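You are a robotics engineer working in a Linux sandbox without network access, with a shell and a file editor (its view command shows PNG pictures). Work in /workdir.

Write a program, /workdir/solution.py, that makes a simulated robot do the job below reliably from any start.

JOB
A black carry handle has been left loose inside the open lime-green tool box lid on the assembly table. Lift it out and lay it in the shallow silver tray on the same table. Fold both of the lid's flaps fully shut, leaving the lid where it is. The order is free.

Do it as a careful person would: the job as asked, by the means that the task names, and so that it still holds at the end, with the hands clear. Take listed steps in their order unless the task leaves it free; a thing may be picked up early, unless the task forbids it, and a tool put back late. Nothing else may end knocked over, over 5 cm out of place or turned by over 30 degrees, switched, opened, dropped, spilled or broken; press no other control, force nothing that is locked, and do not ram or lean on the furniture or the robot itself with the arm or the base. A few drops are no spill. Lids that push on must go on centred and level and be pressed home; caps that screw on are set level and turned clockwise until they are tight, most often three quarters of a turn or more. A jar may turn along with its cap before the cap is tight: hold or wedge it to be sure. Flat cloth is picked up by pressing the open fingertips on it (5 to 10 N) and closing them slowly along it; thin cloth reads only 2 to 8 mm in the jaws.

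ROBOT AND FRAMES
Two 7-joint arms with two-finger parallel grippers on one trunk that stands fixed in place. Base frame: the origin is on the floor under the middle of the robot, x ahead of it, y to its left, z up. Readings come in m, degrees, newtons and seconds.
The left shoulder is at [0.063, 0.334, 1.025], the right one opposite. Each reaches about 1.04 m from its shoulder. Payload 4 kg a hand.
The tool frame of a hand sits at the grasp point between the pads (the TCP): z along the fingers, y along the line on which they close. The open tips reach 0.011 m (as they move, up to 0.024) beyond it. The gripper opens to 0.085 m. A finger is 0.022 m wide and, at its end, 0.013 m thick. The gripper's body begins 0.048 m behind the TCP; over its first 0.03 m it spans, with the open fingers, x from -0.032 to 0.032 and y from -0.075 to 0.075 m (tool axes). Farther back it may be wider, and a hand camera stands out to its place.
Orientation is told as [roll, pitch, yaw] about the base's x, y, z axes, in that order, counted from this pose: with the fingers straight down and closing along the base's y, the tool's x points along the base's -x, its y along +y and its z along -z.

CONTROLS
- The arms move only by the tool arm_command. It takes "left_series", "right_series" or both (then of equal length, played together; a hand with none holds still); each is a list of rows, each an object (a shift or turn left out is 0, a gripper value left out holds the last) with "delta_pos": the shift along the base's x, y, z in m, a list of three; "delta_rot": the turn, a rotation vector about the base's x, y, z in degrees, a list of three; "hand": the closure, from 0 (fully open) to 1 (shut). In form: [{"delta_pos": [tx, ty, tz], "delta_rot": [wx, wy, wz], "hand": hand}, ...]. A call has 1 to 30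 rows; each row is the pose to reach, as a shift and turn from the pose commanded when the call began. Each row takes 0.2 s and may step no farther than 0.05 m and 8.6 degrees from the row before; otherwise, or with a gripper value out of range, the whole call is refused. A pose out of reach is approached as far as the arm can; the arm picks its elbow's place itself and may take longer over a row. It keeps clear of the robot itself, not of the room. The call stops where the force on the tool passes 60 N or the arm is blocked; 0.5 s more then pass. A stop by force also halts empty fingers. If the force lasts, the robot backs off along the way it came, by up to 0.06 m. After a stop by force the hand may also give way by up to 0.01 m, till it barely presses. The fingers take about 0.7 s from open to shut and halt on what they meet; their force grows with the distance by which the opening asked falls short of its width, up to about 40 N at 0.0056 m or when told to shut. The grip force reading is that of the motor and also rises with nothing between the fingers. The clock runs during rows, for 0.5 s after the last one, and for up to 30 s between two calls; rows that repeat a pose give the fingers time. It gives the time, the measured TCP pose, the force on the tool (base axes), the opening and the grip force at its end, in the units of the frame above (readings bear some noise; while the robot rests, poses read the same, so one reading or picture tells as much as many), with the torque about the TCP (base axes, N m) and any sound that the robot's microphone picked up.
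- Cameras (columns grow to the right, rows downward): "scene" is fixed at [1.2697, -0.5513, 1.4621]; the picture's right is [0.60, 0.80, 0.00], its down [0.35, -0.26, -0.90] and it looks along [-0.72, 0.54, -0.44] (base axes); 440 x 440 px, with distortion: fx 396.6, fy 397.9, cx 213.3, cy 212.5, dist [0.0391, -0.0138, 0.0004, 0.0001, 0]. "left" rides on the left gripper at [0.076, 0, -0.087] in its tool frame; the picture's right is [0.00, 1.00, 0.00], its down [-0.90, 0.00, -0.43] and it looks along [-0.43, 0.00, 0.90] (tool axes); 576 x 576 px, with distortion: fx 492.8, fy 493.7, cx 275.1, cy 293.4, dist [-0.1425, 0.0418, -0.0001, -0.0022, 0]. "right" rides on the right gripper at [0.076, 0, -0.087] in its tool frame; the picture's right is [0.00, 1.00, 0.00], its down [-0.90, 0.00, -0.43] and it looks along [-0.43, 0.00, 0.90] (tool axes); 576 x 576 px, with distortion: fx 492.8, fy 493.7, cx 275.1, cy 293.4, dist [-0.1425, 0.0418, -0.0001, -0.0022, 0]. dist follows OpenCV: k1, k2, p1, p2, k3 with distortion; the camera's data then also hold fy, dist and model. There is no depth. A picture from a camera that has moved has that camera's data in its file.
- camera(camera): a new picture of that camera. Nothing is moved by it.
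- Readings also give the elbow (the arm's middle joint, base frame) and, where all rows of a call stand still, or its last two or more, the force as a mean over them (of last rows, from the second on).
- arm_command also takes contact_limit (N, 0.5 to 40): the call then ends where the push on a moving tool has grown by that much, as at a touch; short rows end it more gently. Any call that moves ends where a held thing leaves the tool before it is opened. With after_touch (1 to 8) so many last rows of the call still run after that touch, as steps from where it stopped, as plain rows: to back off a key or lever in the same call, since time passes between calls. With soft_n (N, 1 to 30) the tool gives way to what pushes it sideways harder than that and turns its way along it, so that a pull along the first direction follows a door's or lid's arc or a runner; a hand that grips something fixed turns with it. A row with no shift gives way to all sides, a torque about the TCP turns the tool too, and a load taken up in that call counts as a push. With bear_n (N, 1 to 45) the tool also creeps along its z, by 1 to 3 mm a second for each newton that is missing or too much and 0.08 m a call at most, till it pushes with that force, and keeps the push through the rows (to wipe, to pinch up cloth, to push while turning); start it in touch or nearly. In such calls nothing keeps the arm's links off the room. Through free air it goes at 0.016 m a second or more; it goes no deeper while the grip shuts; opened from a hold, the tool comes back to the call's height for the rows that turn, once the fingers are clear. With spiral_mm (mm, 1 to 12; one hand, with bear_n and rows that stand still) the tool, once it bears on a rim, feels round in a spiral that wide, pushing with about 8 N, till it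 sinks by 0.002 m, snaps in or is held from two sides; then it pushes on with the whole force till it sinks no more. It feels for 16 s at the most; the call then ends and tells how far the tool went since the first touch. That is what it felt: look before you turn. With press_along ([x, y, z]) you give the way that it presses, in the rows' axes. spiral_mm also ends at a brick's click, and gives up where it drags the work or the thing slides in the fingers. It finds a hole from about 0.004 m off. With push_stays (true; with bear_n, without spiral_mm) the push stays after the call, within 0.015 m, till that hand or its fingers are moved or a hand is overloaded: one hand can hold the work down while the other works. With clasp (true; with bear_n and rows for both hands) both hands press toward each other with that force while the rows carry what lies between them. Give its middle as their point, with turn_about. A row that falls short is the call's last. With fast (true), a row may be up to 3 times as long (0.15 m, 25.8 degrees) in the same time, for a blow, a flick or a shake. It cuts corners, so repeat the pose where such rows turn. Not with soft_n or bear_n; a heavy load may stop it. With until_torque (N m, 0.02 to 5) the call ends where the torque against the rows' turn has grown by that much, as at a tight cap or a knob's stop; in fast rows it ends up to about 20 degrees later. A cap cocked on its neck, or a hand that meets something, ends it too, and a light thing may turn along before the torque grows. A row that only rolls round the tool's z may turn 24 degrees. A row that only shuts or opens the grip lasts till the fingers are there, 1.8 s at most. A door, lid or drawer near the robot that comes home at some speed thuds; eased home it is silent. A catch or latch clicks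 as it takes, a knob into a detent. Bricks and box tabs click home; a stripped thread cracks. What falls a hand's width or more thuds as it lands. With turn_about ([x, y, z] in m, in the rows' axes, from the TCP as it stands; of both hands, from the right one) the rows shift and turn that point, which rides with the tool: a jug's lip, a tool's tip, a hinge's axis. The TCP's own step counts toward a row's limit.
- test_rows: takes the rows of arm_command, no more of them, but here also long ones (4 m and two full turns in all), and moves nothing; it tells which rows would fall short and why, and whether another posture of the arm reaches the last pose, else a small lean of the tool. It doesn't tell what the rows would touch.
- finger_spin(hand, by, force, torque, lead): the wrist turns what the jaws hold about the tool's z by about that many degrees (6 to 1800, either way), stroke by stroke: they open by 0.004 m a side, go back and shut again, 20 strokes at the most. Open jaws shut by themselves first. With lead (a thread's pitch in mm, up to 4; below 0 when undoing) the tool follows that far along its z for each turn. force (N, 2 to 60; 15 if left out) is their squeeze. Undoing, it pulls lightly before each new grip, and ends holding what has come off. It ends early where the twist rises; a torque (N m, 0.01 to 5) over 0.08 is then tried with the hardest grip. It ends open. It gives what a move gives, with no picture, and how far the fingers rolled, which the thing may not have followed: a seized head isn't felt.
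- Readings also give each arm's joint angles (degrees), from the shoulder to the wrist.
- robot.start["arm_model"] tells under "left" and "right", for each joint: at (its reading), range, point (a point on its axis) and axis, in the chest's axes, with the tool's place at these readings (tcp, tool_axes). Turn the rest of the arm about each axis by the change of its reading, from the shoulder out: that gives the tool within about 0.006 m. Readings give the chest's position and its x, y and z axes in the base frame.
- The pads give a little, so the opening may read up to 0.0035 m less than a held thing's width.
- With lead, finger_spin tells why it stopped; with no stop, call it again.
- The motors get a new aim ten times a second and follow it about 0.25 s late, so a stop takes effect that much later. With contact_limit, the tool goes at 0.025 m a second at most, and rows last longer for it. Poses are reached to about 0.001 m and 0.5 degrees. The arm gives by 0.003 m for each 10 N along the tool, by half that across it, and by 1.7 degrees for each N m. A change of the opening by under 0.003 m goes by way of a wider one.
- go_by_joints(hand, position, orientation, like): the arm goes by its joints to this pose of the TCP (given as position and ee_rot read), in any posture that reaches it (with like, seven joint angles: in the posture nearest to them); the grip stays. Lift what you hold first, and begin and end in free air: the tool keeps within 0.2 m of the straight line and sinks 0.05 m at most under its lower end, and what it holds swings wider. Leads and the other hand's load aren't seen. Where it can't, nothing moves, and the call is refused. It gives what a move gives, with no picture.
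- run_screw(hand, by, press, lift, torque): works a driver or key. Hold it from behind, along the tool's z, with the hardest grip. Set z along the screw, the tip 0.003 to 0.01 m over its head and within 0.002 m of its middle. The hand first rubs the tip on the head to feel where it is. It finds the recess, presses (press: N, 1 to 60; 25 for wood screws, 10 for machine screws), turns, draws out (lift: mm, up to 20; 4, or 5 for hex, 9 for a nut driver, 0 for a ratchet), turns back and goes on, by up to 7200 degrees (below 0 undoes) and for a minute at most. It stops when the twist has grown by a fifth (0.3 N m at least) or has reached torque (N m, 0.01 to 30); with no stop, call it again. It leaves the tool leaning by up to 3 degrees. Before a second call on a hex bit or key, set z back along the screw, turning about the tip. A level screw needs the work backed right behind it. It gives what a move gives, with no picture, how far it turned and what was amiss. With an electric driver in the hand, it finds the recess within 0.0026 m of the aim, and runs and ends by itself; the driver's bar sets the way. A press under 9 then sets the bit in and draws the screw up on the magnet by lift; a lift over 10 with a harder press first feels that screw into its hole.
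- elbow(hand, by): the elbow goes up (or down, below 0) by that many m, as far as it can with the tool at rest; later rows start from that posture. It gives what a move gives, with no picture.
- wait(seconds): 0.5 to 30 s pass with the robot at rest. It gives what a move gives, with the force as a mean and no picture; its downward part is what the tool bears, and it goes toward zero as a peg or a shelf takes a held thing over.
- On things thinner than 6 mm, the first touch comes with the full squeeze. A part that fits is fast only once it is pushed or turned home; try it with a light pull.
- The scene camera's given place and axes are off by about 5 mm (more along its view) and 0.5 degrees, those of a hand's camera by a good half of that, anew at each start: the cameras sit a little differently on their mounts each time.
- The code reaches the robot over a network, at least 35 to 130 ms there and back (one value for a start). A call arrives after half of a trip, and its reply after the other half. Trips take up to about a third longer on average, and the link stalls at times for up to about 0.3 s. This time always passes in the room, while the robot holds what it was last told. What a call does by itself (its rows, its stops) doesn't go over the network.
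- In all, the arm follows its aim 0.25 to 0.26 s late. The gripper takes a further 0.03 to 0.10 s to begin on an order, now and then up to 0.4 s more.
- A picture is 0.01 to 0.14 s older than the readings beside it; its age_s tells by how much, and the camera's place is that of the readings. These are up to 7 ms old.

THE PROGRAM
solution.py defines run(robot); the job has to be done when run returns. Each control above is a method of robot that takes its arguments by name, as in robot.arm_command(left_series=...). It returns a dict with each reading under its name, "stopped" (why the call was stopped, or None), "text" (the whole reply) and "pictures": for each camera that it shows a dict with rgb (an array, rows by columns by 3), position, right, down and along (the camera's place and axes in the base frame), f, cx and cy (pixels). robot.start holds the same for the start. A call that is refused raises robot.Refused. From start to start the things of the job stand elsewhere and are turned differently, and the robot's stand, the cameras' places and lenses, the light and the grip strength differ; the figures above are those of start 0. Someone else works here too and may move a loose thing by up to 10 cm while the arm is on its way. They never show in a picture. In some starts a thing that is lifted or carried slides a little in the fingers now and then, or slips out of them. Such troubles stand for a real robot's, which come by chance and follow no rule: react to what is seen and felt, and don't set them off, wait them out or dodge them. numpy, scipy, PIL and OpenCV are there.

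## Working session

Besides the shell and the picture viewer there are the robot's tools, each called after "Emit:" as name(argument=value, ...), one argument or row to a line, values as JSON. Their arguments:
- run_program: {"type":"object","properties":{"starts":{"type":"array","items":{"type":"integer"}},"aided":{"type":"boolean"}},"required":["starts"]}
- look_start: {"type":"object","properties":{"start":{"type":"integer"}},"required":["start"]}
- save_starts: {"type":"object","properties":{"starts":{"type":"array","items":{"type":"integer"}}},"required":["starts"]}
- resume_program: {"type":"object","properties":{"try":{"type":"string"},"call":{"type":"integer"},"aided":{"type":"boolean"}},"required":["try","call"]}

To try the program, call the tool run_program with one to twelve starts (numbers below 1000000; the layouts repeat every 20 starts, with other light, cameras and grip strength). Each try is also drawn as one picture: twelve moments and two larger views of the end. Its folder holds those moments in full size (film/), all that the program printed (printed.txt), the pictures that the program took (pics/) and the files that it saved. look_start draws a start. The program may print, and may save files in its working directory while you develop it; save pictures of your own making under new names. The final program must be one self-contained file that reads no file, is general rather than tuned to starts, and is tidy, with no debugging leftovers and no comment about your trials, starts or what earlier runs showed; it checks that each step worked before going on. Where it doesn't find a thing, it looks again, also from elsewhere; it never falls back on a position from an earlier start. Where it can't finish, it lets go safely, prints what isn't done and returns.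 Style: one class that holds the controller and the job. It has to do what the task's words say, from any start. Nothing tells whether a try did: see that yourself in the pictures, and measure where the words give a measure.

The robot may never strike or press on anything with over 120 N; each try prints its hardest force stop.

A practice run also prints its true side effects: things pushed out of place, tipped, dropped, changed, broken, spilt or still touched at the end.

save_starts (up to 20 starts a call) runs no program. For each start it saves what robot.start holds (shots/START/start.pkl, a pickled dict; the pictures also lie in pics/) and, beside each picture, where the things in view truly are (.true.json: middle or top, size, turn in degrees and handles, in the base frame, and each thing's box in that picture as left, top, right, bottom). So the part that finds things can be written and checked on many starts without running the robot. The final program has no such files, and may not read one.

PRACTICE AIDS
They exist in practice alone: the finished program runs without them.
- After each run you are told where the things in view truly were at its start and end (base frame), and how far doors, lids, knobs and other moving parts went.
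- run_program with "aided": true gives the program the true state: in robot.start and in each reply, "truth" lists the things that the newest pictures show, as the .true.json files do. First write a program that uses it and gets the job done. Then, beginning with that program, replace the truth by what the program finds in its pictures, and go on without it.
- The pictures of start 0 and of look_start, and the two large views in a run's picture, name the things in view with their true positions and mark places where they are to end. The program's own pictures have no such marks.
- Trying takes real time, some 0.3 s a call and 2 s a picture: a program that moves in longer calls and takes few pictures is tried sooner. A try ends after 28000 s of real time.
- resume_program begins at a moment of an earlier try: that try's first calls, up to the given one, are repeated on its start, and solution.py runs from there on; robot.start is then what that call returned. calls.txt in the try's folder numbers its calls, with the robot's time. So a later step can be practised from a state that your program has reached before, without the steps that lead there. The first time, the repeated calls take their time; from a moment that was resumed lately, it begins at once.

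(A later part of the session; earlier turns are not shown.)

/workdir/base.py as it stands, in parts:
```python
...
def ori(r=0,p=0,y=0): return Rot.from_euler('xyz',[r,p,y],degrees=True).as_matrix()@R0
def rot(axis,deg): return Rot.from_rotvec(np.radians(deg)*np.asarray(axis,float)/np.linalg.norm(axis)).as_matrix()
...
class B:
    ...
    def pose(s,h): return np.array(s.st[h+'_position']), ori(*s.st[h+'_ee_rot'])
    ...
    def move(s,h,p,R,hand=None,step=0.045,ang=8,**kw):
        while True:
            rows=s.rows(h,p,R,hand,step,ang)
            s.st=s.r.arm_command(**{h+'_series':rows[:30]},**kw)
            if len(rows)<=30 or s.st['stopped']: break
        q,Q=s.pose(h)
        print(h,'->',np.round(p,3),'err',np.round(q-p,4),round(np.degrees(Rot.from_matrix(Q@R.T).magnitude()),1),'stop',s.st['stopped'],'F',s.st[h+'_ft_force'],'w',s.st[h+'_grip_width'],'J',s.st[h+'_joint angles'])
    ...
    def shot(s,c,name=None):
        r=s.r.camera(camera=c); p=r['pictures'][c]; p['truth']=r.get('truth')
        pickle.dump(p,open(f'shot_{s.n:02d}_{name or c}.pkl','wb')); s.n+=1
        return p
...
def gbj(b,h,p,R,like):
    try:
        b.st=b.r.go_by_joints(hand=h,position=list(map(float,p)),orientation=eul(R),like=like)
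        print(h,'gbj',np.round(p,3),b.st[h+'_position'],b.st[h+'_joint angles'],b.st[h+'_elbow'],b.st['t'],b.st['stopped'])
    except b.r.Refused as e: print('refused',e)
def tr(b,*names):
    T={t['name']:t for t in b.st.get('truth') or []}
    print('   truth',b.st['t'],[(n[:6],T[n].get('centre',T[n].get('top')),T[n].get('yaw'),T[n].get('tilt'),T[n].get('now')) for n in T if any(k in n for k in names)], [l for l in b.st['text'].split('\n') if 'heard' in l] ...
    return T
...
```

Emit:
run_program(
  starts=[1,2,3,4,5,6],
  aided=true,
)

```text
start 1: the program ran to its end; ended at 69 s after 33 calls; force stops 0; side effects: none; picture: runs/010_start1/film.png
truly, at the start (base frame, m): carry handle middle [0.632, -0.205, 0.97], turned -90.0 degrees; weighing tray top [0.474, 0.46, 0.854], turned 24.0 degrees; left flap of lid number one middle [0.695, -0.155, 1.03], turned to 91.0 degrees (shut 0.0, open 98.0); right flap of lid number one middle [0.695, -0.403, 1.03], turned to 88.0 degrees (shut 0.0, open 98.0); left closing rod middle [0.548, -0.118, 0.981], turned to -0.0 degrees (shut 0.0, open 80.0); right closing rod middle [0.548, -0.443, 0.981], turned to -0.0 degrees (shut 0.0, open 80.0); tool box lid number one middle [0.694, -0.279, 0.967], turned -90.0 degrees; right press ram middle [0.678, 0.214, 0.948], slid to 0.0 (shut 0.0, open 0.05)
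truly, at the end (base frame, m): carry handle middle [0.477, 0.462, 0.875], turned -66.0 degrees; weighing tray top [0.474, 0.46, 0.854], turned 24.0 degrees; left flap of lid number one middle [0.696, -0.149, 1.03], turned to 95.4 degrees (shut 0.0, open 98.0); right flap of lid number one middle [0.696, -0.4, 1.03], turned to 87.9 degrees (shut 0.0, open 98.0); right closing rod middle [0.548, -0.443, 0.981], turned to -0.0 degrees (shut 0.0, open 80.0); weighing tray middle [0.474, 0.46, 0.858], turned 24.0 degrees; tool box lid number one middle [0.694, -0.276, 0.967], turned -90.0 degrees; left closing rod middle [0.548, -0.118, 0.981], turned to -0.0 degrees (shut 0.0, open 80.0); left press ram middle [0.695, 0.68, 0.95], slid to 0.0 (shut 0.0, open 0.05); right press ram middle [0.678, 0.214, 0.948], slid to 0.0 (shut 0.0, open 0.05)
truly, parts that move: left flap of lid number one turns from 0 (shut) to 98 (open) degrees: 91 at the start, 90.9 to 95.4 on the way, 95.4 at the end; right flap of lid number one turns from 0 (shut) to 98 (open) degrees: 88 at the start, 87.9 to 88.1 on the way, 87.9 at the end; left closing rod turns from 0 (shut) to 80 (open) degrees: -0 at the start, -0 to -0 on the way, -0 at the end; right closing rod turns from 0 (shut) to 80 (open) degrees: -0 at the start, -0 to -0 on the way, -0 at the end; right press ram slides from 0 (shut) to 50 (open) mm: 0 at the start, 0 to 0 on the way, 0 at the end; left press ram slides from 0 (shut) to 50 (open) mm: 0 at the start, 0 to 0 on the way, 0 at the end

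start 2: the program ran to its end; ended at 68 s after 33 calls; force stops 0; side effects: none; picture: runs/010_start2/film.png
truly, at the start (base frame, m): carry handle middle [0.65, -0.155, 0.97], turned -90.0 degrees; weighing tray top [0.417, 0.401, 0.854], turned -165.0 degrees; left flap of lid number one middle [0.713, -0.105, 1.03], turned to 91.0 degrees (shut 0.0, open 98.0); right flap of lid number one middle [0.713, -0.353, 1.03], turned to 88.0 degrees (shut 0.0, open 98.0); left closing rod middle [0.548, -0.068, 0.981], turned to -0.0 degrees (shut 0.0, open 80.0); right closing rod middle [0.548, -0.393, 0.981], turned to -0.0 degrees (shut 0.0, open 80.0); right press ram middle [0.678, 0.264, 0.948], slid to 0.0 (shut 0.0, open 0.05)
truly, at the end (base frame, m): carry handle middle [0.411, 0.438, 0.875], turned -75.0 degrees; weighing tray top [0.414, 0.41, 0.854], turned -165.0 degrees; left flap of lid number one middle [0.713, -0.106, 1.03], turned to 91.0 degrees (shut 0.0, open 98.0); right flap of lid number one middle [0.714, -0.354, 1.03], turned to 88.0 degrees (shut 0.0, open 98.0); right closing rod middle [0.548, -0.393, 0.981], turned to -0.0 degrees (shut 0.0, open 80.0); weighing tray middle [0.414, 0.41, 0.858], turned -165.0 degrees; tool box lid number one middle [0.712, -0.23, 0.967], turned -90.0 degrees; right press ram middle [0.678, 0.264, 0.948], slid to 0.0 (shut 0.0, open 0.05); left closing rod middle [0.548, -0.068, 0.981], turned to -0.0 degrees (shut 0.0, open 80.0); left press ram middle [0.695, 0.73, 0.95], slid to 0.0 (shut 0.0, open 0.05)
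truly, parts that move: left flap of lid number one turns from 0 (shut) to 98 (open) degrees: 91 at the start, 91 to 91 on the way, 91 at the end; right flap of lid number one turns from 0 (shut) to 98 (open) degrees: 88 at the start, 88 to 88 on the way, 88 at the end; left closing rod turns from 0 (shut) to 80 (open) degrees: -0 at the start, -0 to -0 on the way, -0 at the end; right closing rod turns from 0 (shut) to 80 (open) degrees: -0 at the start, -0 to -0 on the way, -0 at the end; right press ram slides from 0 (shut) to 50 (open) mm: 0 at the start, 0 to 0 on the way, 0 at the end; left press ram slides from 0 (shut) to 50 (open) mm: 0 at the start, 0 to 0 on the way, 0 at the end

start 3: the program ran to its end; ended at 33 s after 15 calls; force stops 0; side effects: none; picture: runs/010_start3/film.png
truly, at the start (base frame, m): carry handle middle [0.69, -0.255, 0.97], turned -90.0 degrees; left flap of lid number one middle [0.753, -0.205, 1.03], turned to 91.0 degrees (shut 0.0, open 98.0); right flap of lid number one middle [0.753, -0.453, 1.03], turned to 88.0 degrees (shut 0.0, open 98.0); left closing rod middle [0.598, -0.168, 0.981], turned to -0.0 degrees (shut 0.0, open 80.0); right press ram middle [0.728, 0.164, 0.948], slid to 0.0 (shut 0.0, open 0.05)
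truly, at the end (base frame, m): carry handle middle [0.69, -0.246, 0.963], turned 100.0 degrees; weighing tray top [0.796, 0.527, 0.854], turned 142.0 degrees; left flap of lid number one middle [0.753, -0.205, 1.03], turned to 91.2 degrees (shut 0.0, open 98.0); right flap of lid number one middle [0.753, -0.453, 1.03], turned to 88.0 degrees (shut 0.0, open 98.0); left closing rod middle [0.598, -0.168, 0.981], turned to -0.0 degrees (shut 0.0, open 80.0); right press ram middle [0.728, 0.164, 0.948], slid to 0.0 (shut 0.0, open 0.05); tool box lid number one middle [0.752, -0.329, 0.967], turned -90.0 degrees
truly, parts that move: left flap of lid number one turns from 0 (shut) to 98 (open) degrees: 91 at the start, 91 to 91.2 on the way, 91.2 at the end; right flap of lid number one turns from 0 (shut) to 98 (open) degrees: 88 at the start, 88 to 88 on the way, 88 at the end; left closing rod turns from 0 (shut) to 80 (open) degrees: -0 at the start, -0 to -0 on the way, -0 at the end; right press ram slides from 0 (shut) to 50 (open) mm: 0 at the start, 0 to 0 on the way, 0 at the end; right closing rod turns from 0 (shut) to 80 (open) degrees: -0 at the start, -0 to -0 on the way, -0 at the end

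start 4: the program ran to its end; ended at 56 s after 27 calls; force stops 0; side effects: none; picture: runs/010_start4/film.png
truly, at the start (base frame, m): carry handle middle [0.69, -0.155, 0.97], turned -90.0 degrees; left flap of lid number one middle [0.753, -0.105, 1.03], turned to 91.0 degrees (shut 0.0, open 98.0); right flap of lid number one middle [0.753, -0.353, 1.03], turned to 88.0 degrees (shut 0.0, open 98.0); left closing rod middle [0.598, -0.068, 0.981], turned to -0.0 degrees (shut 0.0, open 80.0); right closing rod middle [0.598, -0.393, 0.981], turned to -0.0 degrees (shut 0.0, open 80.0)
truly, at the end (base frame, m): carry handle middle [0.594, 0.081, 0.871], turned -90.0 degrees; weighing tray top [0.593, 0.41, 0.854], turned -158.0 degrees; left flap of lid number one middle [0.754, -0.103, 1.03], turned to 91.0 degrees (shut 0.0, open 98.0); right flap of lid number one middle [0.753, -0.351, 1.03], turned to 88.0 degrees (shut 0.0, open 98.0); right closing rod middle [0.598, -0.393, 0.981], turned to -0.0 degrees (shut 0.0, open 80.0); tool box lid number one middle [0.752, -0.227, 0.967], turned -90.0 degrees; left closing rod middle [0.598, -0.068, 0.981], turned to -0.0 degrees (shut 0.0, open 80.0); weighing tray middle [0.593, 0.41, 0.858], turned -158.0 degrees; right press ram middle [0.728, 0.264, 0.948], slid to 0.0 (shut 0.0, open 0.05); left press ram middle [0.745, 0.73, 0.95], slid to 0.0 (shut 0.0, open 0.05)
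truly, parts that move: left flap of lid number one turns from 0 (shut) to 98 (open) degrees: 91 at the start, 91 to 91 on the way, 91 at the end; right flap of lid number one turns from 0 (shut) to 98 (open) degrees: 88 at the start, 88 to 88 on the way, 88 at the end; left closing rod turns from 0 (shut) to 80 (open) degrees: -0 at the start, -0 to -0 on the way, -0 at the end; right closing rod turns from 0 (shut) to 80 (open) degrees: -0 at the start, -0 to -0 on the way, -0 at the end; right press ram slides from 0 (shut) to 50 (open) mm: 0 at the start, 0 to 0 on the way, 0 at the end; left press ram slides from 0 (shut) to 50 (open) mm: 0 at the start, 0 to 0 on the way, 0 at the end

start 5: the program ran to its end; ended at 54 s after 27 calls; force stops 0; side effects: none; picture: runs/010_start5/film.png
truly, at the start (base frame, m): carry handle middle [0.69, -0.205, 0.97], turned -90.0 degrees; weighing tray top [0.672, 0.452, 0.854], turned -159.0 degrees; left flap of lid number one middle [0.753, -0.155, 1.03], turned to 91.0 degrees (shut 0.0, open 98.0); right flap of lid number one middle [0.753, -0.403, 1.03], turned to 88.0 degrees (shut 0.0, open 98.0); left closing rod middle [0.598, -0.118, 0.981], turned to -0.0 degrees (shut 0.0, open 80.0); right closing rod middle [0.598, -0.443, 0.981], turned to -0.0 degrees (shut 0.0, open 80.0)
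truly, at the end (base frame, m): carry handle middle [0.627, -0.011, 0.871], turned -99.0 degrees; weighing tray top [0.672, 0.452, 0.854], turned -159.0 degrees; left flap of lid number one middle [0.753, -0.155, 1.03], turned to 91.0 degrees (shut 0.0, open 98.0); right flap of lid number one middle [0.753, -0.403, 1.03], turned to 88.0 degrees (shut 0.0, open 98.0); right press ram middle [0.728, 0.214, 0.948], slid to 0.0 (shut 0.0, open 0.05); left closing rod middle [0.598, -0.118, 0.981], turned to -0.0 degrees (shut 0.0, open 80.0); right closing rod middle [0.598, -0.443, 0.981], turned to -0.0 degrees (shut 0.0, open 80.0); tool box lid number one middle [0.752, -0.279, 0.967], turned -90.0 degrees; weighing tray middle [0.672, 0.452, 0.858], turned -159.0 degrees
truly, parts that move: left flap of lid number one turns from 0 (shut) to 98 (open) degrees: 91 at the start, 91 to 91 on the way, 91 at the end; right flap of lid number one turns from 0 (shut) to 98 (open) degrees: 88 at the start, 88 to 88 on the way, 88 at the end; left closing rod turns from 0 (shut) to 80 (open) degrees: -0 at the start, -0 to -0 on the way, -0 at the end; right closing rod turns from 0 (shut) to 80 (open) degrees: -0 at the start, -0 to -0 on the way, -0 at the end; right press ram slides from 0 (shut) to 50 (open) mm: 0 at the start, 0 to 0 on the way, 0 at the end

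start 6: the program ran to its end; ended at 67 s after 33 calls; force stops 0; side effects: none; picture: runs/010_start6/film.png
truly, at the start (base frame, m): carry handle middle [0.69, -0.205, 0.97], turned -90.0 degrees; left flap of lid number one middle [0.753, -0.155, 1.03], turned to 91.0 degrees (shut 0.0, open 98.0); right flap of lid number one middle [0.753, -0.403, 1.03], turned to 88.0 degrees (shut 0.0, open 98.0); left closing rod middle [0.598, -0.118, 0.981], turned to -0.0 degrees (shut 0.0, open 80.0); right closing rod middle [0.598, -0.443, 0.981], turned to -0.0 degrees (shut 0.0, open 80.0)
truly, at the end (base frame, m): carry handle middle [0.641, 0.496, 0.875], turned -11.0 degrees; weighing tray top [0.641, 0.498, 0.854], turned -101.0 degrees; left flap of lid number one middle [0.754, -0.154, 1.03], turned to 91.0 degrees (shut 0.0, open 98.0); right flap of lid number one middle [0.753, -0.402, 1.03], turned to 88.0 degrees (shut 0.0, open 98.0); weighing tray middle [0.641, 0.498, 0.858], turned -101.0 degrees; right closing rod middle [0.598, -0.443, 0.981], turned to -0.0 degrees (shut 0.0, open 80.0); left press ram middle [0.745, 0.68, 0.95], slid to 0.0 (shut 0.0, open 0.05); tool box lid number one middle [0.752, -0.278, 0.967], turned -90.0 degrees; left closing rod middle [0.598, -0.118, 0.981], turned to -0.0 degrees (shut 0.0, open 80.0); right press ram middle [0.728, 0.214, 0.948], slid to 0.0 (shut 0.0, open 0.05)
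truly, parts that move: left flap of lid number one turns from 0 (shut) to 98 (open) degrees: 91 at the start, 91 to 91 on the way, 91 at the end; right flap of lid number one turns from 0 (shut) to 98 (open) degrees: 88 at the start, 88 to 88 on the way, 88 at the end; left closing rod turns from 0 (shut) to 80 (open) degrees: -0 at the start, -0 to -0 on the way, -0 at the end; right closing rod turns from 0 (shut) to 80 (open) degrees: -0 at the start, -0 to -0 on the way, -0 at the end; right press ram slides from 0 (shut) to 50 (open) mm: 0 at the start, 0 to 0 on the way, 0 at the end; left press ram slides from 0 (shut) to 50 (open) mm: 0 at the start, 0 to 0 on the way, 0 at the end
```

```bash
cd /workdir; sh(){ echo "== $1"; sed -E 's/ T\[.*\] -?[0-9.]+ / /; s/\[\]$//; s/ t=[0-9.]+//' runs/010_start$1/log.txt | sed -n "$2" | cut -c1-220; }; sh 1 '3,9p'; sh 3 '5,14p'; sh 4 '14,22p'; sh 5 '5,22p'; sh 2 '3,8p;17,22p'; sh 6 '3,7p'
```

```text
== 1
hover w=0.0453 H[-0.062, 0.074, 0.97] -90.0 0 inhand[-0.003, 0.007, 0.136] 
hover w=0.0453 H[-0.054, 0.089, 0.97] -82.0 0 inhand[0.006, -0.008, 0.068] 
hover w=0.0453 H[-0.053, 0.078, 0.97] -75.0 0 inhand[-0.0, 0.015, 0.055] 
down w=0.0453 H[-0.054, 0.078, 0.97] -75.0 0 inhand[-0.004, 0.007, 0.014] 
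grip w=0.0299 H[-0.053, 0.077, 0.97] -90.0 0 inhand[-0.004, 0.006, 0.015] 
lift w=0.0299 H[-0.063, 0.057, 1.022] -90.0 0 inhand[-0.004, 0.006, 0.016] 
lift2 w=0.0299 H[-0.056, 0.058, 1.135] -90.0 1 inhand[-0.005, 0.006, 0.015] 
== 3
hover w=0.0454 H[-0.062, 0.075, 0.97] -90.0 0 inhand[-0.003, 0.005, 0.06] 
down w=0.0454 H[-0.062, 0.075, 0.97] -90.0 0 inhand[-0.002, 0.005, 0.014] 
grip w=0.0298 H[-0.062, 0.074, 0.97] -90.0 0 inhand[-0.002, 0.006, 0.015] 
lift w=0.0298 H[-0.069, 0.051, 1.025] -90.0 0 inhand[-0.002, 0.005, 0.015] 
lift2 w=0.0 H[-0.062, 0.084, 0.963] 100.0 94 inhand[-0.023, 0.057, 0.172] stopped in row 6 (right hand): the held thing left the tool; the commanded pose is now the measured one
over w=0.0 H[-0.062, 0.084, 0.963] 100.0 94 inhand[0.084, 0.279, 0.102] 
low w=0.0 H[-0.062, 0.084, 0.963] 100.0 94 inhand[0.117, 0.188, -0.122] 
lost w=0.0 H[-0.062, 0.084, 0.963] 100.0 94 inhand[0.117, 0.188, -0.122] 
== 4
lhover w=0.0591 H[-0.158, 0.312, 0.871] -90.0 0 inhand[-0.031, 0.02, 0.33] 
lhover w=0.0591 H[-0.158, 0.312, 0.871] -90.0 0 inhand[-0.003, 0.003, 0.058] 
lgrip w=0.0249 H[-0.158, 0.31, 0.871] -90.0 0 inhand[-0.003, 0.0, 0.014] 
llift w=0.0 H[-0.158, 0.31, 0.871] -90.0 0 inhand[-0.015, -0.0, 0.145] stopped in row 9 (left hand): the held thing left the tool; the commanded pose is now the measured one
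lcarry w=0.0 H[-0.158, 0.31, 0.871] -90.0 0 inhand[0.067, 0.42, 0.325] 
== 5
hover w=0.0453 H[-0.062, 0.074, 0.97] -90.0 0 inhand[-0.002, 0.005, 0.059] 
down w=0.0453 H[-0.062, 0.074, 0.97] -90.0 0 inhand[-0.003, 0.006, 0.016] 
grip w=0.0298 H[-0.062, 0.073, 0.971] -90.0 0 inhand[-0.003, 0.006, 0.015] 
lift w=0.0298 H[-0.07, 0.051, 1.021] -90.0 1 inhand[-0.003, 0.005, 0.016] 
lift2 w=0.0298 H[-0.062, 0.054, 1.134] -90.0 1 inhand[-0.003, 0.005, 0.016] 
over w=0.0298 H[-0.162, 0.314, 1.132] -90.0 6 inhand[-0.003, 0.005, 0.016] 
low w=0.0298 H[-0.163, 0.31, 0.891] -90.0 6 inhand[-0.003, 0.006, 0.016] 
set w=0.0298 H[-0.16, 0.31, 0.872] -90.0 6 inhand[-0.003, 0.006, 0.016] stopped in row 8 (right hand): the force on the tool changed by as much as was asked; the commanded pose now lies on the row's line, as far along as
open w=0.0516 H[-0.16, 0.308, 0.871] -90.0 0 inhand[-0.003, 0.007, 0.016] 
lhover w=0.0591 H[-0.16, 0.308, 0.871] -90.0 0 inhand[-0.039, 0.052, 0.335] 
lhover w=0.0591 H[-0.13, 0.259, 0.871] -90.0 0 inhand[0.023, 0.045, 0.064] 
lgrip w=0.0001 H[-0.125, 0.268, 0.871] -99.0 0 inhand[0.016, 0.016, 0.047] 
llift w=0.0001 H[-0.125, 0.268, 0.871] -99.0 0 inhand[0.012, 0.014, 0.062] stopped in row 3 (left hand): the held thing left the tool; the commanded pose is now the measured one
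lcarry w=0.0001 H[-0.125, 0.268, 0.871] -99.0 0 inhand[0.067, 0.083, 0.181] stopped in row 10 (left hand): the arm was blocked (hand on something outside); the commanded pose is now the measured one
== 2
hover w=0.0453 H[-0.062, 0.074, 0.97] -90.0 0 inhand[0.0, 0.006, 0.136] 
hover w=0.0453 H[-0.062, 0.074, 0.97] -90.0 0 inhand[-0.003, 0.007, 0.06] 
hover w=0.0453 H[-0.062, 0.074, 0.97] -90.0 0 inhand[-0.003, 0.005, 0.058] 
down w=0.0448 H[-0.062, 0.073, 0.97] -90.0 0 inhand[-0.003, 0.006, 0.034] stopped in row 7 (right hand): the force on the tool changed by as much as was asked; the commanded pose now lies on the row's line, as far along 
grip w=0.0284 H[-0.063, 0.071, 0.971] -92.0 5 inhand[-0.004, 0.006, 0.033] 
lift w=0.0284 H[-0.067, 0.061, 1.008] -92.0 5 inhand[-0.004, 0.005, 0.034] 
llift w=0.0247 H[-0.162, 0.318, 1.181] -90.0 0 inhand[-0.003, -0.0, 0.009] 
lcarry w=0.0247 H[-0.214, 0.728, 1.18] -91.0 0 inhand[-0.004, 0.0, 0.009] 
tray w=0.0247 H[-0.297, 0.658, 1.053] -76.0 0 inhand[-0.004, 0.0, 0.008] 
tray w=0.0247 H[-0.297, 0.66, 0.919] -76.0 0 inhand[-0.003, 0.001, 0.008] 
lset w=0.0247 H[-0.299, 0.658, 0.875] -75.0 0 inhand[-0.003, -0.0, 0.008] stopped in row 14 (left hand): the force on the tool changed by as much as was asked; the commanded pose now lies on the row's line, as far along 
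end w=0.0513 H[-0.301, 0.668, 0.875] -75.0 0 inhand[-0.024, -0.008, 0.225] 
== 6
hover w=0.0451 H[-0.062, 0.074, 0.97] -90.0 0 inhand[0.001, 0.007, 0.139] 
hover w=0.0451 H[-0.062, 0.074, 0.97] -90.0 0 inhand[-0.003, 0.004, 0.056] 
hover w=0.0451 H[-0.062, 0.074, 0.97] -90.0 0 inhand[-0.003, 0.006, 0.06] 
down w=0.0451 H[-0.062, 0.074, 0.97] -90.0 0 inhand[-0.004, 0.007, 0.015] 
grip w=0.0297 H[-0.062, 0.074, 0.97] -90.0 1 inhand[-0.004, 0.006, 0.016] 
```

```bash
cd /workdir; cat > ex9.py <<'E'
import io,contextlib
def run(robot):
    b=B(robot); out=[]
    with contextlib.redirect_stdout(io.StringIO()):
        try: go(b,out)
        except Exception as e: out.append(repr(e))
    open('log.txt','w').write('\n'.join(out)+'\n')
def go(b,out):
    T=tr(b); L=np.array(T['tool box lid number one']['centre'])*[1,1,0]
    gbj(b,'right',[0.55,-0.28,1.25],rot(Y,-25)@ori(0,0,180),[0,15,0,70,0,80,0])
    b.shot('right')
    def probe(tag,x,y,R,z0,z1,hand=1,off=0.024):
        b.move('right',L+[x,y,z0+off],R,hand=hand);b.move('right',L+[x,y,z0+off],R,hand=hand)
        b.move('right',L+[x,y,z1+off],R,step=0.002,contact_limit=2.5)
        p=b.pose('right')[0]-L; T=tr(b)
        out.append(f"{tag} {p.round(4).tolist()} tipz {p[2]-off:.4f} F{b.st['right_ft_force']} {bool(b.st['stopped'])} lid{(T['tool box lid number one']['centre']-L).round(3)[:2]} {T['left flap of lid number one']['now']} {T['right flap of lid number one']['now']}")
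        b.move('right',L+[x,y,z0+off],R,hand=hand)
    R=ori(0,0,180)
    b.move('right',L+[-0.13,-0.02,1.15],R,hand=1)
    probe('floor',-0.13,0,R,1.0,0.94)
    probe('clip',-0.086,-0.02,R,1.0,0.95)
    probe('rim',-0.196,0,R,1.0,0.97)
    R=ori(0,0,90)
    b.move('right',L+[-0.13,-0.02,1.15],ori(0,0,180));b.move('right',L+[-0.13,-0.02,1.15],R)
    for y in (-0.016,-0.019,-0.022,-0.032,-0.042,-0.045,-0.048): probe('divider',-0.13,y,R,0.992,0.972)
    probe('cross',0.059,-0.07,rot(Y,-0)@R,0.995,0.96)
    b.move('right',L+[-0.13,-0.02,1.15],R);R=ori(0,0,180);b.move('right',L+[-0.13,-0.02,1.15],R)
    # outer link against the right flap
    b.move('right',L+[-0.10,-0.03,1.01],R)
    for y in (-0.044,-0.048,-0.052,-0.056,-0.062):
        b.move('right',L+[-0.10,y,1.01],R,step=0.003,contact_limit=3);T=tr(b)
        out.append(f"link {(b.pose('right')[0]-L).round(4)} {T['right flap of lid number one']['now']} {b.st['right_ft_force']} {T['tool box lid number one']['centre']-L}")
    b.move('right',L+[-0.10,-0.02,1.01],R);b.move('right',L+[-0.10,-0.02,1.16],R,hand=0.4)
    R=rot(X,28)@rot(Y,-8)@ori(0,0,180); H=np.array(T['carry handle']['centre'])
    for d in np.r_[np.arange(0.15,0.06,-0.01),[0.07]*3]:
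        b.move('right',H+[0,-0.002,0.016]-d*R[:,2],R); t=tr(b)['carry handle']
        out.append(f"{b.st['t']} d={np.linalg.norm(b.pose('right')[0]-H):.3f} {(t['centre']-L).round(3)} {t['yaw']} {t['tilt']}")
E
cat base.py ex9.py > solution.py
```

```text
(no output)
```

Emit:
run_program(
  starts=[1],
  aided=true,
)

```text
start 1: the program ran to its end; ended at 104 s after 71 calls; force stops 0; side effects: none; picture: runs/011_start1/film.png
truly, at the start (base frame, m): carry handle middle [0.632, -0.205, 0.97], turned -90.0 degrees; weighing tray top [0.474, 0.46, 0.854], turned 24.0 degrees; left flap of lid number one middle [0.695, -0.155, 1.03], turned to 91.0 degrees (shut 0.0, open 98.0); right flap of lid number one middle [0.695, -0.403, 1.03], turned to 88.0 degrees (shut 0.0, open 98.0); left closing rod middle [0.548, -0.118, 0.981], turned to -0.0 degrees (shut 0.0, open 80.0); right closing rod middle [0.548, -0.443, 0.981], turned to -0.0 degrees (shut 0.0, open 80.0); tool box lid number one middle [0.694, -0.279, 0.967], turned -90.0 degrees; right press ram middle [0.678, 0.214, 0.948], slid to 0.0 (shut 0.0, open 0.05)
truly, at the end (base frame, m): carry handle middle [0.632, -0.205, 0.97], turned -90.0 degrees; weighing tray top [0.474, 0.46, 0.854], turned 24.0 degrees; left flap of lid number one middle [0.695, -0.155, 1.03], turned to 91.1 degrees (shut 0.0, open 98.0); right flap of lid number one middle [0.695, -0.403, 1.03], turned to 87.9 degrees (shut 0.0, open 98.0); tool box lid number one middle [0.694, -0.28, 0.967], turned -90.0 degrees; left closing rod middle [0.548, -0.118, 0.981], turned to -0.0 degrees (shut 0.0, open 80.0); right closing rod middle [0.548, -0.443, 0.981], turned to -0.0 degrees (shut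 0.0, open 80.0); right press ram middle [0.678, 0.214, 0.948], slid to 0.0 (shut 0.0, open 0.05)
truly, parts that move: left flap of lid number one turns from 0 (shut) to 98 (open) degrees: 91 at the start, 91 to 91.1 on the way, 91.1 at the end; right flap of lid number one turns from 0 (shut) to 98 (open) degrees: 88 at the start, 87.9 to 88 on the way, 87.9 at the end; left closing rod turns from 0 (shut) to 80 (open) degrees: -0 at the start, -0 to -0 on the way, -0 at the end; right closing rod turns from 0 (shut) to 80 (open) degrees: -0 at the start, -0 to -0 on the way, -0 at the end; right press ram slides from 0 (shut) to 50 (open) mm: 0 at the start, 0 to 0 on the way, 0 at the end
```

```bash
cd /workdir; cat runs/011_start1/log.txt
```

```text
floor [-0.1293, 0.0001, 0.9787] tipz 0.9547 F[-0.4, 0.5, 0.4] True lid[0. 0.] 91.0 88.0
clip [-0.0865, -0.019, 0.9897] tipz 0.9657 F[0.7, 0.2, 0.0] True lid[0. 0.] 91.0 88.0
rim [-0.1955, 0.0008, 1.0128] tipz 0.9888 F[0.5, -1.0, 0.9] True lid[ 0.    -0.001] 91.1 87.9
divider [-0.131, -0.0148, 0.9963] tipz 0.9723 F[0.4, 0.4, -0.2] False lid[ 0.    -0.001] 91.1 87.9
divider [-0.1295, -0.0197, 0.9971] tipz 0.9731 F[0.1, -0.1, -0.2] False lid[ 0.    -0.001] 91.1 87.9
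divider [-0.1299, -0.0218, 1.0047] tipz 0.9807 F[0.8, -0.5, 0.1] True lid[ 0.    -0.001] 91.1 87.9
divider [-0.1294, -0.033, 1.0047] tipz 0.9807 F[0.3, -0.5, 0.7] True lid[ 0.    -0.001] 91.1 87.9
divider [-0.1302, -0.0417, 1.0047] tipz 0.9807 F[-1.2, -0.4, 0.4] True lid[ 0.    -0.001] 91.1 87.9
divider [-0.1313, -0.0446, 1.0048] tipz 0.9808 F[-1.2, 0.4, 1.4] True lid[ 0.    -0.001] 91.1 87.9
divider [-0.1296, -0.0476, 0.9954] tipz 0.9714 F[-0.7, -0.6, 0.1] False lid[ 0.    -0.001] 91.1 87.9
cross [0.0479, -0.0702, 0.997] tipz 0.9730 F[0.1, 0.2, 0.3] False lid[ 0.    -0.001] 91.1 87.9
link [-0.1014 -0.0452  1.0103] 87.9 [-0.4, 0.2, 1.2] [ 0.    -0.001  0.967]
link [-0.0997 -0.0463  1.0095] 87.9 [-0.6, 0.0, 0.5] [ 0.    -0.001  0.967]
link [-0.0999 -0.0522  1.0103] 87.9 [-0.5, -0.1, -0.6] [ 0.    -0.001  0.967]
link [-0.1014 -0.0563  1.0103] 87.9 [0.2, 0.3, -0.7] [ 0.    -0.001  0.967]
link [-0.1005 -0.062   1.0098] 87.9 [0.1, 0.1, 0.5] [ 0.    -0.001  0.967]
95.1 d=0.168 [-0.062  0.074  0.97 ] -90.0 0
95.9 d=0.154 [-0.062  0.074  0.97 ] -90.0 0
96.7 d=0.145 [-0.062  0.074  0.97 ] -90.0 0
97.5 d=0.135 [-0.062  0.074  0.97 ] -90.0 0
98.3 d=0.125 [-0.062  0.074  0.97 ] -90.0 0
99.0 d=0.116 [-0.062  0.074  0.97 ] -90.0 0
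99.8 d=0.106 [-0.062  0.074  0.97 ] -90.0 0
100.6 d=0.095 [-0.062  0.074  0.97 ] -90.0 0
101.4 d=0.085 [-0.062  0.074  0.97 ] -90.0 0
102.2 d=0.085 [-0.062  0.074  0.97 ] -90.0 0
103.0 d=0.084 [-0.062  0.074  0.97 ] -90.0 0
103.8 d=0.085 [-0.062  0.074  0.97 ] -90.0 0
```

```bash
cd /workdir; cat > ex10.py <<'E'
import io,contextlib
def run(robot):
    b=B(robot); out=[]
    with contextlib.redirect_stdout(io.StringIO()):
        try: go(b,out)
        except Exception as e: out.append(repr(e))
    open('log.txt','w').write('\n'.join(out)+'\n')
def go(b,out):
    T=tr(b); L=np.array(T['tool box lid number one']['centre'])*[1,1,0]
    gbj(b,'left',[0.50,0.45,1.22],rot(Y,-10)@ori(0,0,180),[0,15,0,70,0,80,0])
    # edge of the left press's middle plate, at y = 0.892
    def probe(R,back,hand,y0,x=-0.10,yend=0.895):
        b.move('left',L+[x,y0,1.024-back],R,hand=hand);b.move('left',L+[x,y0,1.024-back],R,hand=hand)
        b.move('left',L+[x,yend,1.024-back],R,step=0.005,contact_limit=2.5)
        p=b.pose('left')[0]-L; s=b.st['stopped']
        b.move('left',L+[x,y0,1.024-back],R,hand=hand)
        return f"{back}:{0.892-p[1]:.4f}"+('' if s else '?')
    R=ori(0,0,180)
    b.move('left',L+[-0.10,0.75,1.06],R)
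    for w in (0.085,0.045,0.0):
        out.append(f'y w={w} '+' '.join(probe(R,k,1-w/0.085,0.80) for k in (-0.005,0.015,0.03,0.045,0.06,0.08,0.10,0.13,0.15)))
    b.move('left',L+[-0.10,0.75,1.06],R)
    for yaw in (90,270):
        R=ori(0,0,180); b.move('left',L+[-0.10,0.73,1.06],R)
        R=ori(0,0,yaw); b.move('left',L+[-0.10,0.73,1.06],R)
        out.append(f'x yaw={yaw} '+' '.join(probe(R,k,0.47,0.765) for k in (-0.005,0.015,0.03,0.045,0.06,0.08,0.10,0.13,0.15)))
        b.move('left',L+[-0.10,0.73,1.06],R)
E
cat base.py ex10.py > solution.py
```

```text
(no output)
```

Emit:
run_program(
  starts=[1],
  aided=true,
)

```text
start 1: the program ran to its end; ended at 293 s after 189 calls; force stops 0; side effects: none; picture: runs/012_start1/film.png
truly, at the start (base frame, m): carry handle middle [0.632, -0.205, 0.97], turned -90.0 degrees; weighing tray top [0.474, 0.46, 0.854], turned 24.0 degrees; left flap of lid number one middle [0.695, -0.155, 1.03], turned to 91.0 degrees (shut 0.0, open 98.0); right flap of lid number one middle [0.695, -0.403, 1.03], turned to 88.0 degrees (shut 0.0, open 98.0); left closing rod middle [0.548, -0.118, 0.981], turned to -0.0 degrees (shut 0.0, open 80.0); right closing rod middle [0.548, -0.443, 0.981], turned to -0.0 degrees (shut 0.0, open 80.0); tool box lid number one middle [0.694, -0.279, 0.967], turned -90.0 degrees; right press ram middle [0.678, 0.214, 0.948], slid to 0.0 (shut 0.0, open 0.05)
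truly, at the end (base frame, m): carry handle middle [0.632, -0.205, 0.97], turned -90.0 degrees; weighing tray top [0.47, 0.492, 0.854], turned 20.0 degrees; left flap of lid number one middle [0.695, -0.155, 1.03], turned to 91.0 degrees (shut 0.0, open 98.0); right flap of lid number one middle [0.695, -0.403, 1.03], turned to 88.0 degrees (shut 0.0, open 98.0); weighing tray middle [0.47, 0.492, 0.858], turned 20.0 degrees; left press ram middle [0.695, 0.68, 0.95], slid to 0.0001 (shut 0.0, open 0.05); right press ram middle [0.678, 0.214, 0.948], slid to 0.0 (shut 0.0, open 0.05); left closing rod middle [0.548, -0.118, 0.981], turned to -0.0 degrees (shut 0.0, open 80.0); right closing rod middle [0.548, -0.443, 0.981], turned to -0.0 degrees (shut 0.0, open 80.0); tool box lid number one middle [0.694, -0.279, 0.967], turned -90.0 degrees
truly, parts that move: left flap of lid number one turns from 0 (shut) to 98 (open) degrees: 91 at the start, 91 to 91 on the way, 91 at the end; right flap of lid number one turns from 0 (shut) to 98 (open) degrees: 88 at the start, 88 to 88 on the way, 88 at the end; left closing rod turns from 0 (shut) to 80 (open) degrees: -0 at the start, -0 to -0 on the way, -0 at the end; right closing rod turns from 0 (shut) to 80 (open) degrees: -0 at the start, -0 to -0 on the way, -0 at the end; right press ram slides from 0 (shut) to 50 (open) mm: 0 at the start, 0 to 0 on the way, 0 at the end; left press ram slides from 0 (shut) to 50 (open) mm: 0 at the start, 0 to 0.1 on the way, 0.1 at the end
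```

```bash
cd /workdir; cat runs/012_start1/log.txt
```

```text
y w=0.085 -0.005:0.0532 0.015:0.0559 0.03:0.0699 0.045:0.0779 0.06:0.0784 0.08:0.0676 0.1:0.0515 0.13:0.0566 0.15:0.0891
y w=0.045 -0.005:0.0359 0.015:0.0596 0.03:0.0594 0.045:0.0590 0.06:0.0548 0.08:0.0488 0.1:0.0510 0.13:0.0565 0.15:0.0844
y w=0.0 -0.005:0.0123 0.015:0.0341 0.03:0.0363 0.045:0.0379 0.06:0.0391 0.08:0.0395 0.1:0.0502 0.13:0.0563 0.15:0.0898
x yaw=90 -0.005:0.0094 0.015:0.0178 0.03:0.0181 0.045:0.0184 0.06:0.0181 0.08:0.0512 0.1:0.0508 0.13:0.0512 0.15:0.1261
x yaw=270 -0.005:0.0092 0.015:0.0386 0.03:0.0401 0.045:0.0403 0.06:0.0411 0.08:0.0866 0.1:0.0936 0.13:0.0867 0.15:0.0782
```

```bash
cd /workdir; cat > ex11.py <<'E'
import io,contextlib
def run(robot):
    b=B(robot); out=[]
    with contextlib.redirect_stdout(io.StringIO()):
        try: go(b,out)
        except Exception as e: out.append(repr(e))
    open('log.txt','w').write('\n'.join(out)+'\n')
def go(b,out):
    T=tr(b); L=np.array(T['tool box lid number one']['centre'])*[1,1,0]
    gbj(b,'left',[0.42,0.32,1.2],ori(0,0,180),[0,15,0,70,0,80,0])
    def probe(a,c,R,hand):
        b.move('left',L+a,R,hand=hand);b.move('left',L+a,R,hand=hand)
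        b.move('left',L+c,R,step=0.004,contact_limit=3)
        p=b.pose('left')[0]-L; s=b.st['stopped']
        b.move('left',L+a,R,hand=hand)
        return p if s else p*np.nan
    R=ori(0,0,180); x=-0.295
    top=probe([x,0.51,1.07],[x,0.51,1.03],R,1)[2]-0.024
    b.move('left',L+[x,0.58,1.07],R)
    edge=probe([x,0.58,top+0.005],[x,0.53,top+0.005],R,1)[1]-0.013
    out.append(f'top {top} edge {edge}')
    for w in (0.04,0.0,0.07):
        b.move('left',L+[x,0.60,1.08],R)
        s=f'w={w} '
        for d in (0.004,0.010,0.015,0.02,0.025,0.03,0.035,0.04):
            y=edge+w/2+d
            s+=f"{d}:{top-probe([x,y,top+0.035],[x,y,top-0.10],R,1-w/0.085)[2]:.4f} "
        out.append(s)
    for yaw in (90,270):
        b.move('left',L+[x,0.60,1.10],ori(0,0,180)); R=ori(0,0,yaw);b.move('left',L+[x,0.60,1.10],R)
        s=f'yaw={yaw} '
        for d in (0.008,0.014,0.022,0.03,0.04,0.048,0.056)+((0.07,0.09,0.1) if yaw==270 else ()):
            y=edge+d
            s+=f"{d}:{top-probe([x,y,top+0.035],[x,y,top-0.12],R,0.53)[2]:.4f} "
        out.append(s)
E
cat base.py ex11.py > solution.py
```

```text
(no output)
```

Emit:
run_program(
  starts=[0],
  aided=true,
)

```text
start 0: the program ran to its end; ended at 333 s after 188 calls; force stops 0; side effects: none; picture: runs/013_start0/film.png
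truly, at the start (base frame, m): carry handle middle [0.64, -0.205, 0.97], turned -90.0 degrees; weighing tray top [0.624, 0.587, 0.854], turned -27.0 degrees; left flap of lid number one middle [0.703, -0.155, 1.03], turned to 91.0 degrees (shut 0.0, open 98.0); right flap of lid number one middle [0.703, -0.403, 1.03], turned to 88.0 degrees (shut 0.0, open 98.0); left closing rod middle [0.548, -0.118, 0.981], turned to -0.0 degrees (shut 0.0, open 80.0); right closing rod middle [0.548, -0.443, 0.981], turned to -0.0 degrees (shut 0.0, open 80.0); tool box lid number one middle [0.702, -0.279, 0.967], turned -90.0 degrees; right press ram middle [0.678, 0.214, 0.948], slid to 0.0 (shut 0.0, open 0.05)
truly, at the end (base frame, m): carry handle middle [0.64, -0.205, 0.97], turned -90.0 degrees; weighing tray top [0.624, 0.587, 0.854], turned -27.0 degrees; left flap of lid number one middle [0.703, -0.155, 1.03], turned to 91.0 degrees (shut 0.0, open 98.0); right flap of lid number one middle [0.703, -0.403, 1.03], turned to 88.0 degrees (shut 0.0, open 98.0); left closing rod middle [0.548, -0.118, 0.981], turned to -0.0 degrees (shut 0.0, open 80.0); right closing rod middle [0.548, -0.443, 0.981], turned to -0.0 degrees (shut 0.0, open 80.0); right press ram middle [0.678, 0.214, 0.948], slid to 0.0 (shut 0.0, open 0.05); weighing tray middle [0.624, 0.587, 0.858], turned -27.0 degrees; tool box lid number one middle [0.702, -0.279, 0.967], turned -90.0 degrees; left press ram middle [0.695, 0.68, 0.95], slid to 0.0 (shut 0.0, open 0.05)
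truly, parts that move: left flap of lid number one turns from 0 (shut) to 98 (open) degrees: 91 at the start, 91 to 91 on the way, 91 at the end; right flap of lid number one turns from 0 (shut) to 98 (open) degrees: 88 at the start, 88 to 88 on the way, 88 at the end; left closing rod turns from 0 (shut) to 80 (open) degrees: -0 at the start, -0 to -0 on the way, -0 at the end; right closing rod turns from 0 (shut) to 80 (open) degrees: -0 at the start, -0 to -0 on the way, -0 at the end; right press ram slides from 0 (shut) to 50 (open) mm: 0 at the start, 0 to 0 on the way, 0 at the end; left press ram slides from 0 (shut) to 50 (open) mm: 0 at the start, 0 to 0 on the way, 0 at the end
```

```bash
cd /workdir; cat runs/013_start0/log.txt
```

```text
top 1.0301 edge 0.5423
w=0.04 0.004:-0.0223 0.01:-0.0204 0.015:0.0126 0.02:0.0126 0.025:0.0126 0.03:0.0127 0.035:0.0154 0.04:nan 
w=0.0 0.004:-0.0238 0.01:-0.0200 0.015:0.0023 0.02:0.0027 0.025:0.0024 0.03:0.0030 0.035:0.0348 0.04:0.0885 
w=0.07 0.004:-0.0161 0.01:-0.0123 0.015:0.0248 0.02:0.0267 0.025:0.0264 0.03:0.0265 0.035:0.0289 0.04:nan 
yaw=90 0.008:-0.0224 0.014:0.0159 0.022:0.0773 0.03:0.0774 0.04:0.0832 0.048:0.0833 0.056:0.0834 
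yaw=270 0.008:-0.0223 0.014:0.0160 0.022:0.0776 0.03:0.0774 0.04:0.0835 0.048:0.0833 0.056:nan 0.07:nan 0.09:nan 0.1:nan 
```

```bash
cd /workdir; cat > ex12.py <<'E'
import io,contextlib
def run(robot):
    b=B(robot); out=[]
    with contextlib.redirect_stdout(io.StringIO()):
        try: go(b,out)
        except Exception as e: out.append(repr(e))
    open('log.txt','w').write('\n'.join(out)+'\n')
def go(b,out):
    T=tr(b); L=np.array(T['tool box lid number one']['centre'])*[1,1,0]
    gbj(b,'right',[0.55,-0.28,1.25],rot(Y,-25)@ori(0,0,180),[0,15,0,70,0,80,0]); b.shot('right')
    def lid(): return np.array(tr(b)['tool box lid number one']['centre'])*[1,1,0]
    R=rot(X,-28)@ori(0,0,180); x=-0.135
    b.move('right',L+[x,-0.06,1.12],R,hand=0.53)
    for w in (0.04,0.028):
        s=f'w={w} (y,z) of the divider top in the tool frame: '
        for lat in (0.026,0.032,0.037,0.042,0.047,0.052,0.057):
            L=lid(); y=-0.0325-lat+(0.04-w)/2
            b.move('right',L+[x,y,1.012],R,hand=1-w/0.085);b.move('right',L+[x,y,1.012],R)
            b.move('right',L+[x,y,0.979],R,step=0.003,contact_limit=2.5)
            p,Q=b.pose('right'); q=Q.T@(lid()+[x,-0.0325,0.9807]-p)
            s+=f"({abs(q[1])-w/2:.4f},{q[2]:.4f}{'' if b.st['stopped'] else ' free'} f{tr(b)['right flap of lid number one']['now']}) "
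            b.move('right',L+[x,y,1.012],R)
        out.append(s)
    # flap faces: thin side of the fingers, then the knuckle
    b.move('right',L+[x,-0.06,1.13],R);R=ori(0,0,180);b.move('right',L+[x,0,1.15],R);R=ori(0,0,90);b.move('right',L+[x,0,1.15],R,hand=1)
    L=lid(); b.move('right',L+[x,-0.07,1.15],R)
    b.move('right',L+[x,-0.098,1.075],R)
    for y in (-0.104,-0.108,-0.112):
        b.move('right',L+[x,y,1.075],R,step=0.002); out.append(f"tip {(b.pose('right')[0]-lid()).round(4)} {tr(b)['right flap of lid number one']['now']}")
    b.move('right',L+[x,-0.07,1.15],R);b.move('right',L+[x,0,1.15],R);R=rot(X,-24)@ori(0,0,180);b.move('right',L+[x,0,1.15],ori(0,0,180));b.move('right',L+[x,-0.03,1.1],R,hand=0.53)
    b.move('right',L+[x,-0.066,1.0],R)
    for y in (-0.072,-0.076,-0.080,-0.084,-0.088):
        b.move('right',L+[x,y,1.0],R,step=0.002,contact_limit=4); out.append(f"knuckle {(b.pose('right')[0]-lid()).round(4)} {tr(b)['right flap of lid number one']['now']} {b.st['right_ft_force']}")
    b.move('right',L+[x,-0.05,1.02],R);b.move('right',L+[x,-0.03,1.15],R)
E
cat base.py ex12.py > solution.py
```

```text
(no output)
```

Emit:
run_program(
  starts=[0],
  aided=true,
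)

```text
start 0: the program ran to its end; ended at 105 s after 79 calls; force stops 0; side effects: none; picture: runs/014_start0/film.png
truly, at the start (base frame, m): carry handle middle [0.64, -0.205, 0.97], turned -90.0 degrees; weighing tray top [0.624, 0.587, 0.854], turned -27.0 degrees; left flap of lid number one middle [0.703, -0.155, 1.03], turned to 91.0 degrees (shut 0.0, open 98.0); right flap of lid number one middle [0.703, -0.403, 1.03], turned to 88.0 degrees (shut 0.0, open 98.0); left closing rod middle [0.548, -0.118, 0.981], turned to -0.0 degrees (shut 0.0, open 80.0); right closing rod middle [0.548, -0.443, 0.981], turned to -0.0 degrees (shut 0.0, open 80.0); tool box lid number one middle [0.702, -0.279, 0.967], turned -90.0 degrees; right press ram middle [0.678, 0.214, 0.948], slid to 0.0 (shut 0.0, open 0.05)
truly, at the end (base frame, m): carry handle middle [0.639, -0.207, 0.97], turned -90.0 degrees; weighing tray top [0.624, 0.587, 0.854], turned -27.0 degrees; left flap of lid number one middle [0.702, -0.157, 1.03], turned to 91.2 degrees (shut 0.0, open 98.0); right flap of lid number one middle [0.704, -0.413, 1.03], turned to 98.0 degrees (shut 0.0, open 98.0); right closing rod middle [0.548, -0.443, 0.981], turned to -0.0 degrees (shut 0.0, open 80.0); tool box lid number one middle [0.701, -0.281, 0.967], turned -90.0 degrees; left closing rod middle [0.548, -0.118, 0.981], turned to -0.0 degrees (shut 0.0, open 80.0); right press ram middle [0.678, 0.214, 0.948], slid to 0.0 (shut 0.0, open 0.05)
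truly, parts that move: left flap of lid number one turns from 0 (shut) to 98 (open) degrees: 91 at the start, 91 to 91.2 on the way, 91.2 at the end; right flap of lid number one turns from 0 (shut) to 98 (open) degrees: 88 at the start, 88 to 98 on the way, 98 at the end; left closing rod turns from 0 (shut) to 80 (open) degrees: -0 at the start, -0 to -0 on the way, -0 at the end; right closing rod turns from 0 (shut) to 80 (open) degrees: -0 at the start, -0 to -0 on the way, -0 at the end; right press ram slides from 0 (shut) to 50 (open) mm: 0 at the start, 0 to 0 on the way, 0 at the end
```

```bash
cd /workdir; cat runs/014_start0/log.txt
```

```text
w=0.04 (y,z) of the divider top in the tool frame: (0.0148,0.0091 f88.0) (0.0174,0.0017 f88.0) (0.0168,-0.0109 f88.0) (0.0168,-0.0178 f88.0) (0.0229,-0.0201 f93.4) (0.0327,-0.0117 f98.0) (0.0401,-0.0042 f98.0) 
w=0.028 (y,z) of the divider top in the tool frame: (0.0151,0.0112 f98.0) (0.0178,0.0032 f98.0) (0.0165,-0.0096 f98.0) (0.0173,-0.0170 f98.0) (0.0222,-0.0186 f98.0) (0.0340,-0.0085 f98.0) (0.0381,-0.0107 f98.0) 
tip [-0.135  -0.1038  1.0762] 98.0
tip [-0.1351 -0.108   1.0746] 98.0
tip [-0.135  -0.1118  1.0757] 98.0
knuckle [-0.1352 -0.0709  0.9995] 98.0 [-0.4, 0.2, -0.5]
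knuckle [-0.1345 -0.0767  0.9996] 98.0 [0.1, -0.4, 0.2]
knuckle [-0.1359 -0.0796  1.0005] 98.0 [0.2, -0.1, -0.7]
knuckle [-0.1344 -0.0837  0.9998] 98.0 [1.5, 1.0, 0.7]
knuckle [-0.135  -0.0847  0.9999] 98.0 [0.7, 5.1, 0.3]
```

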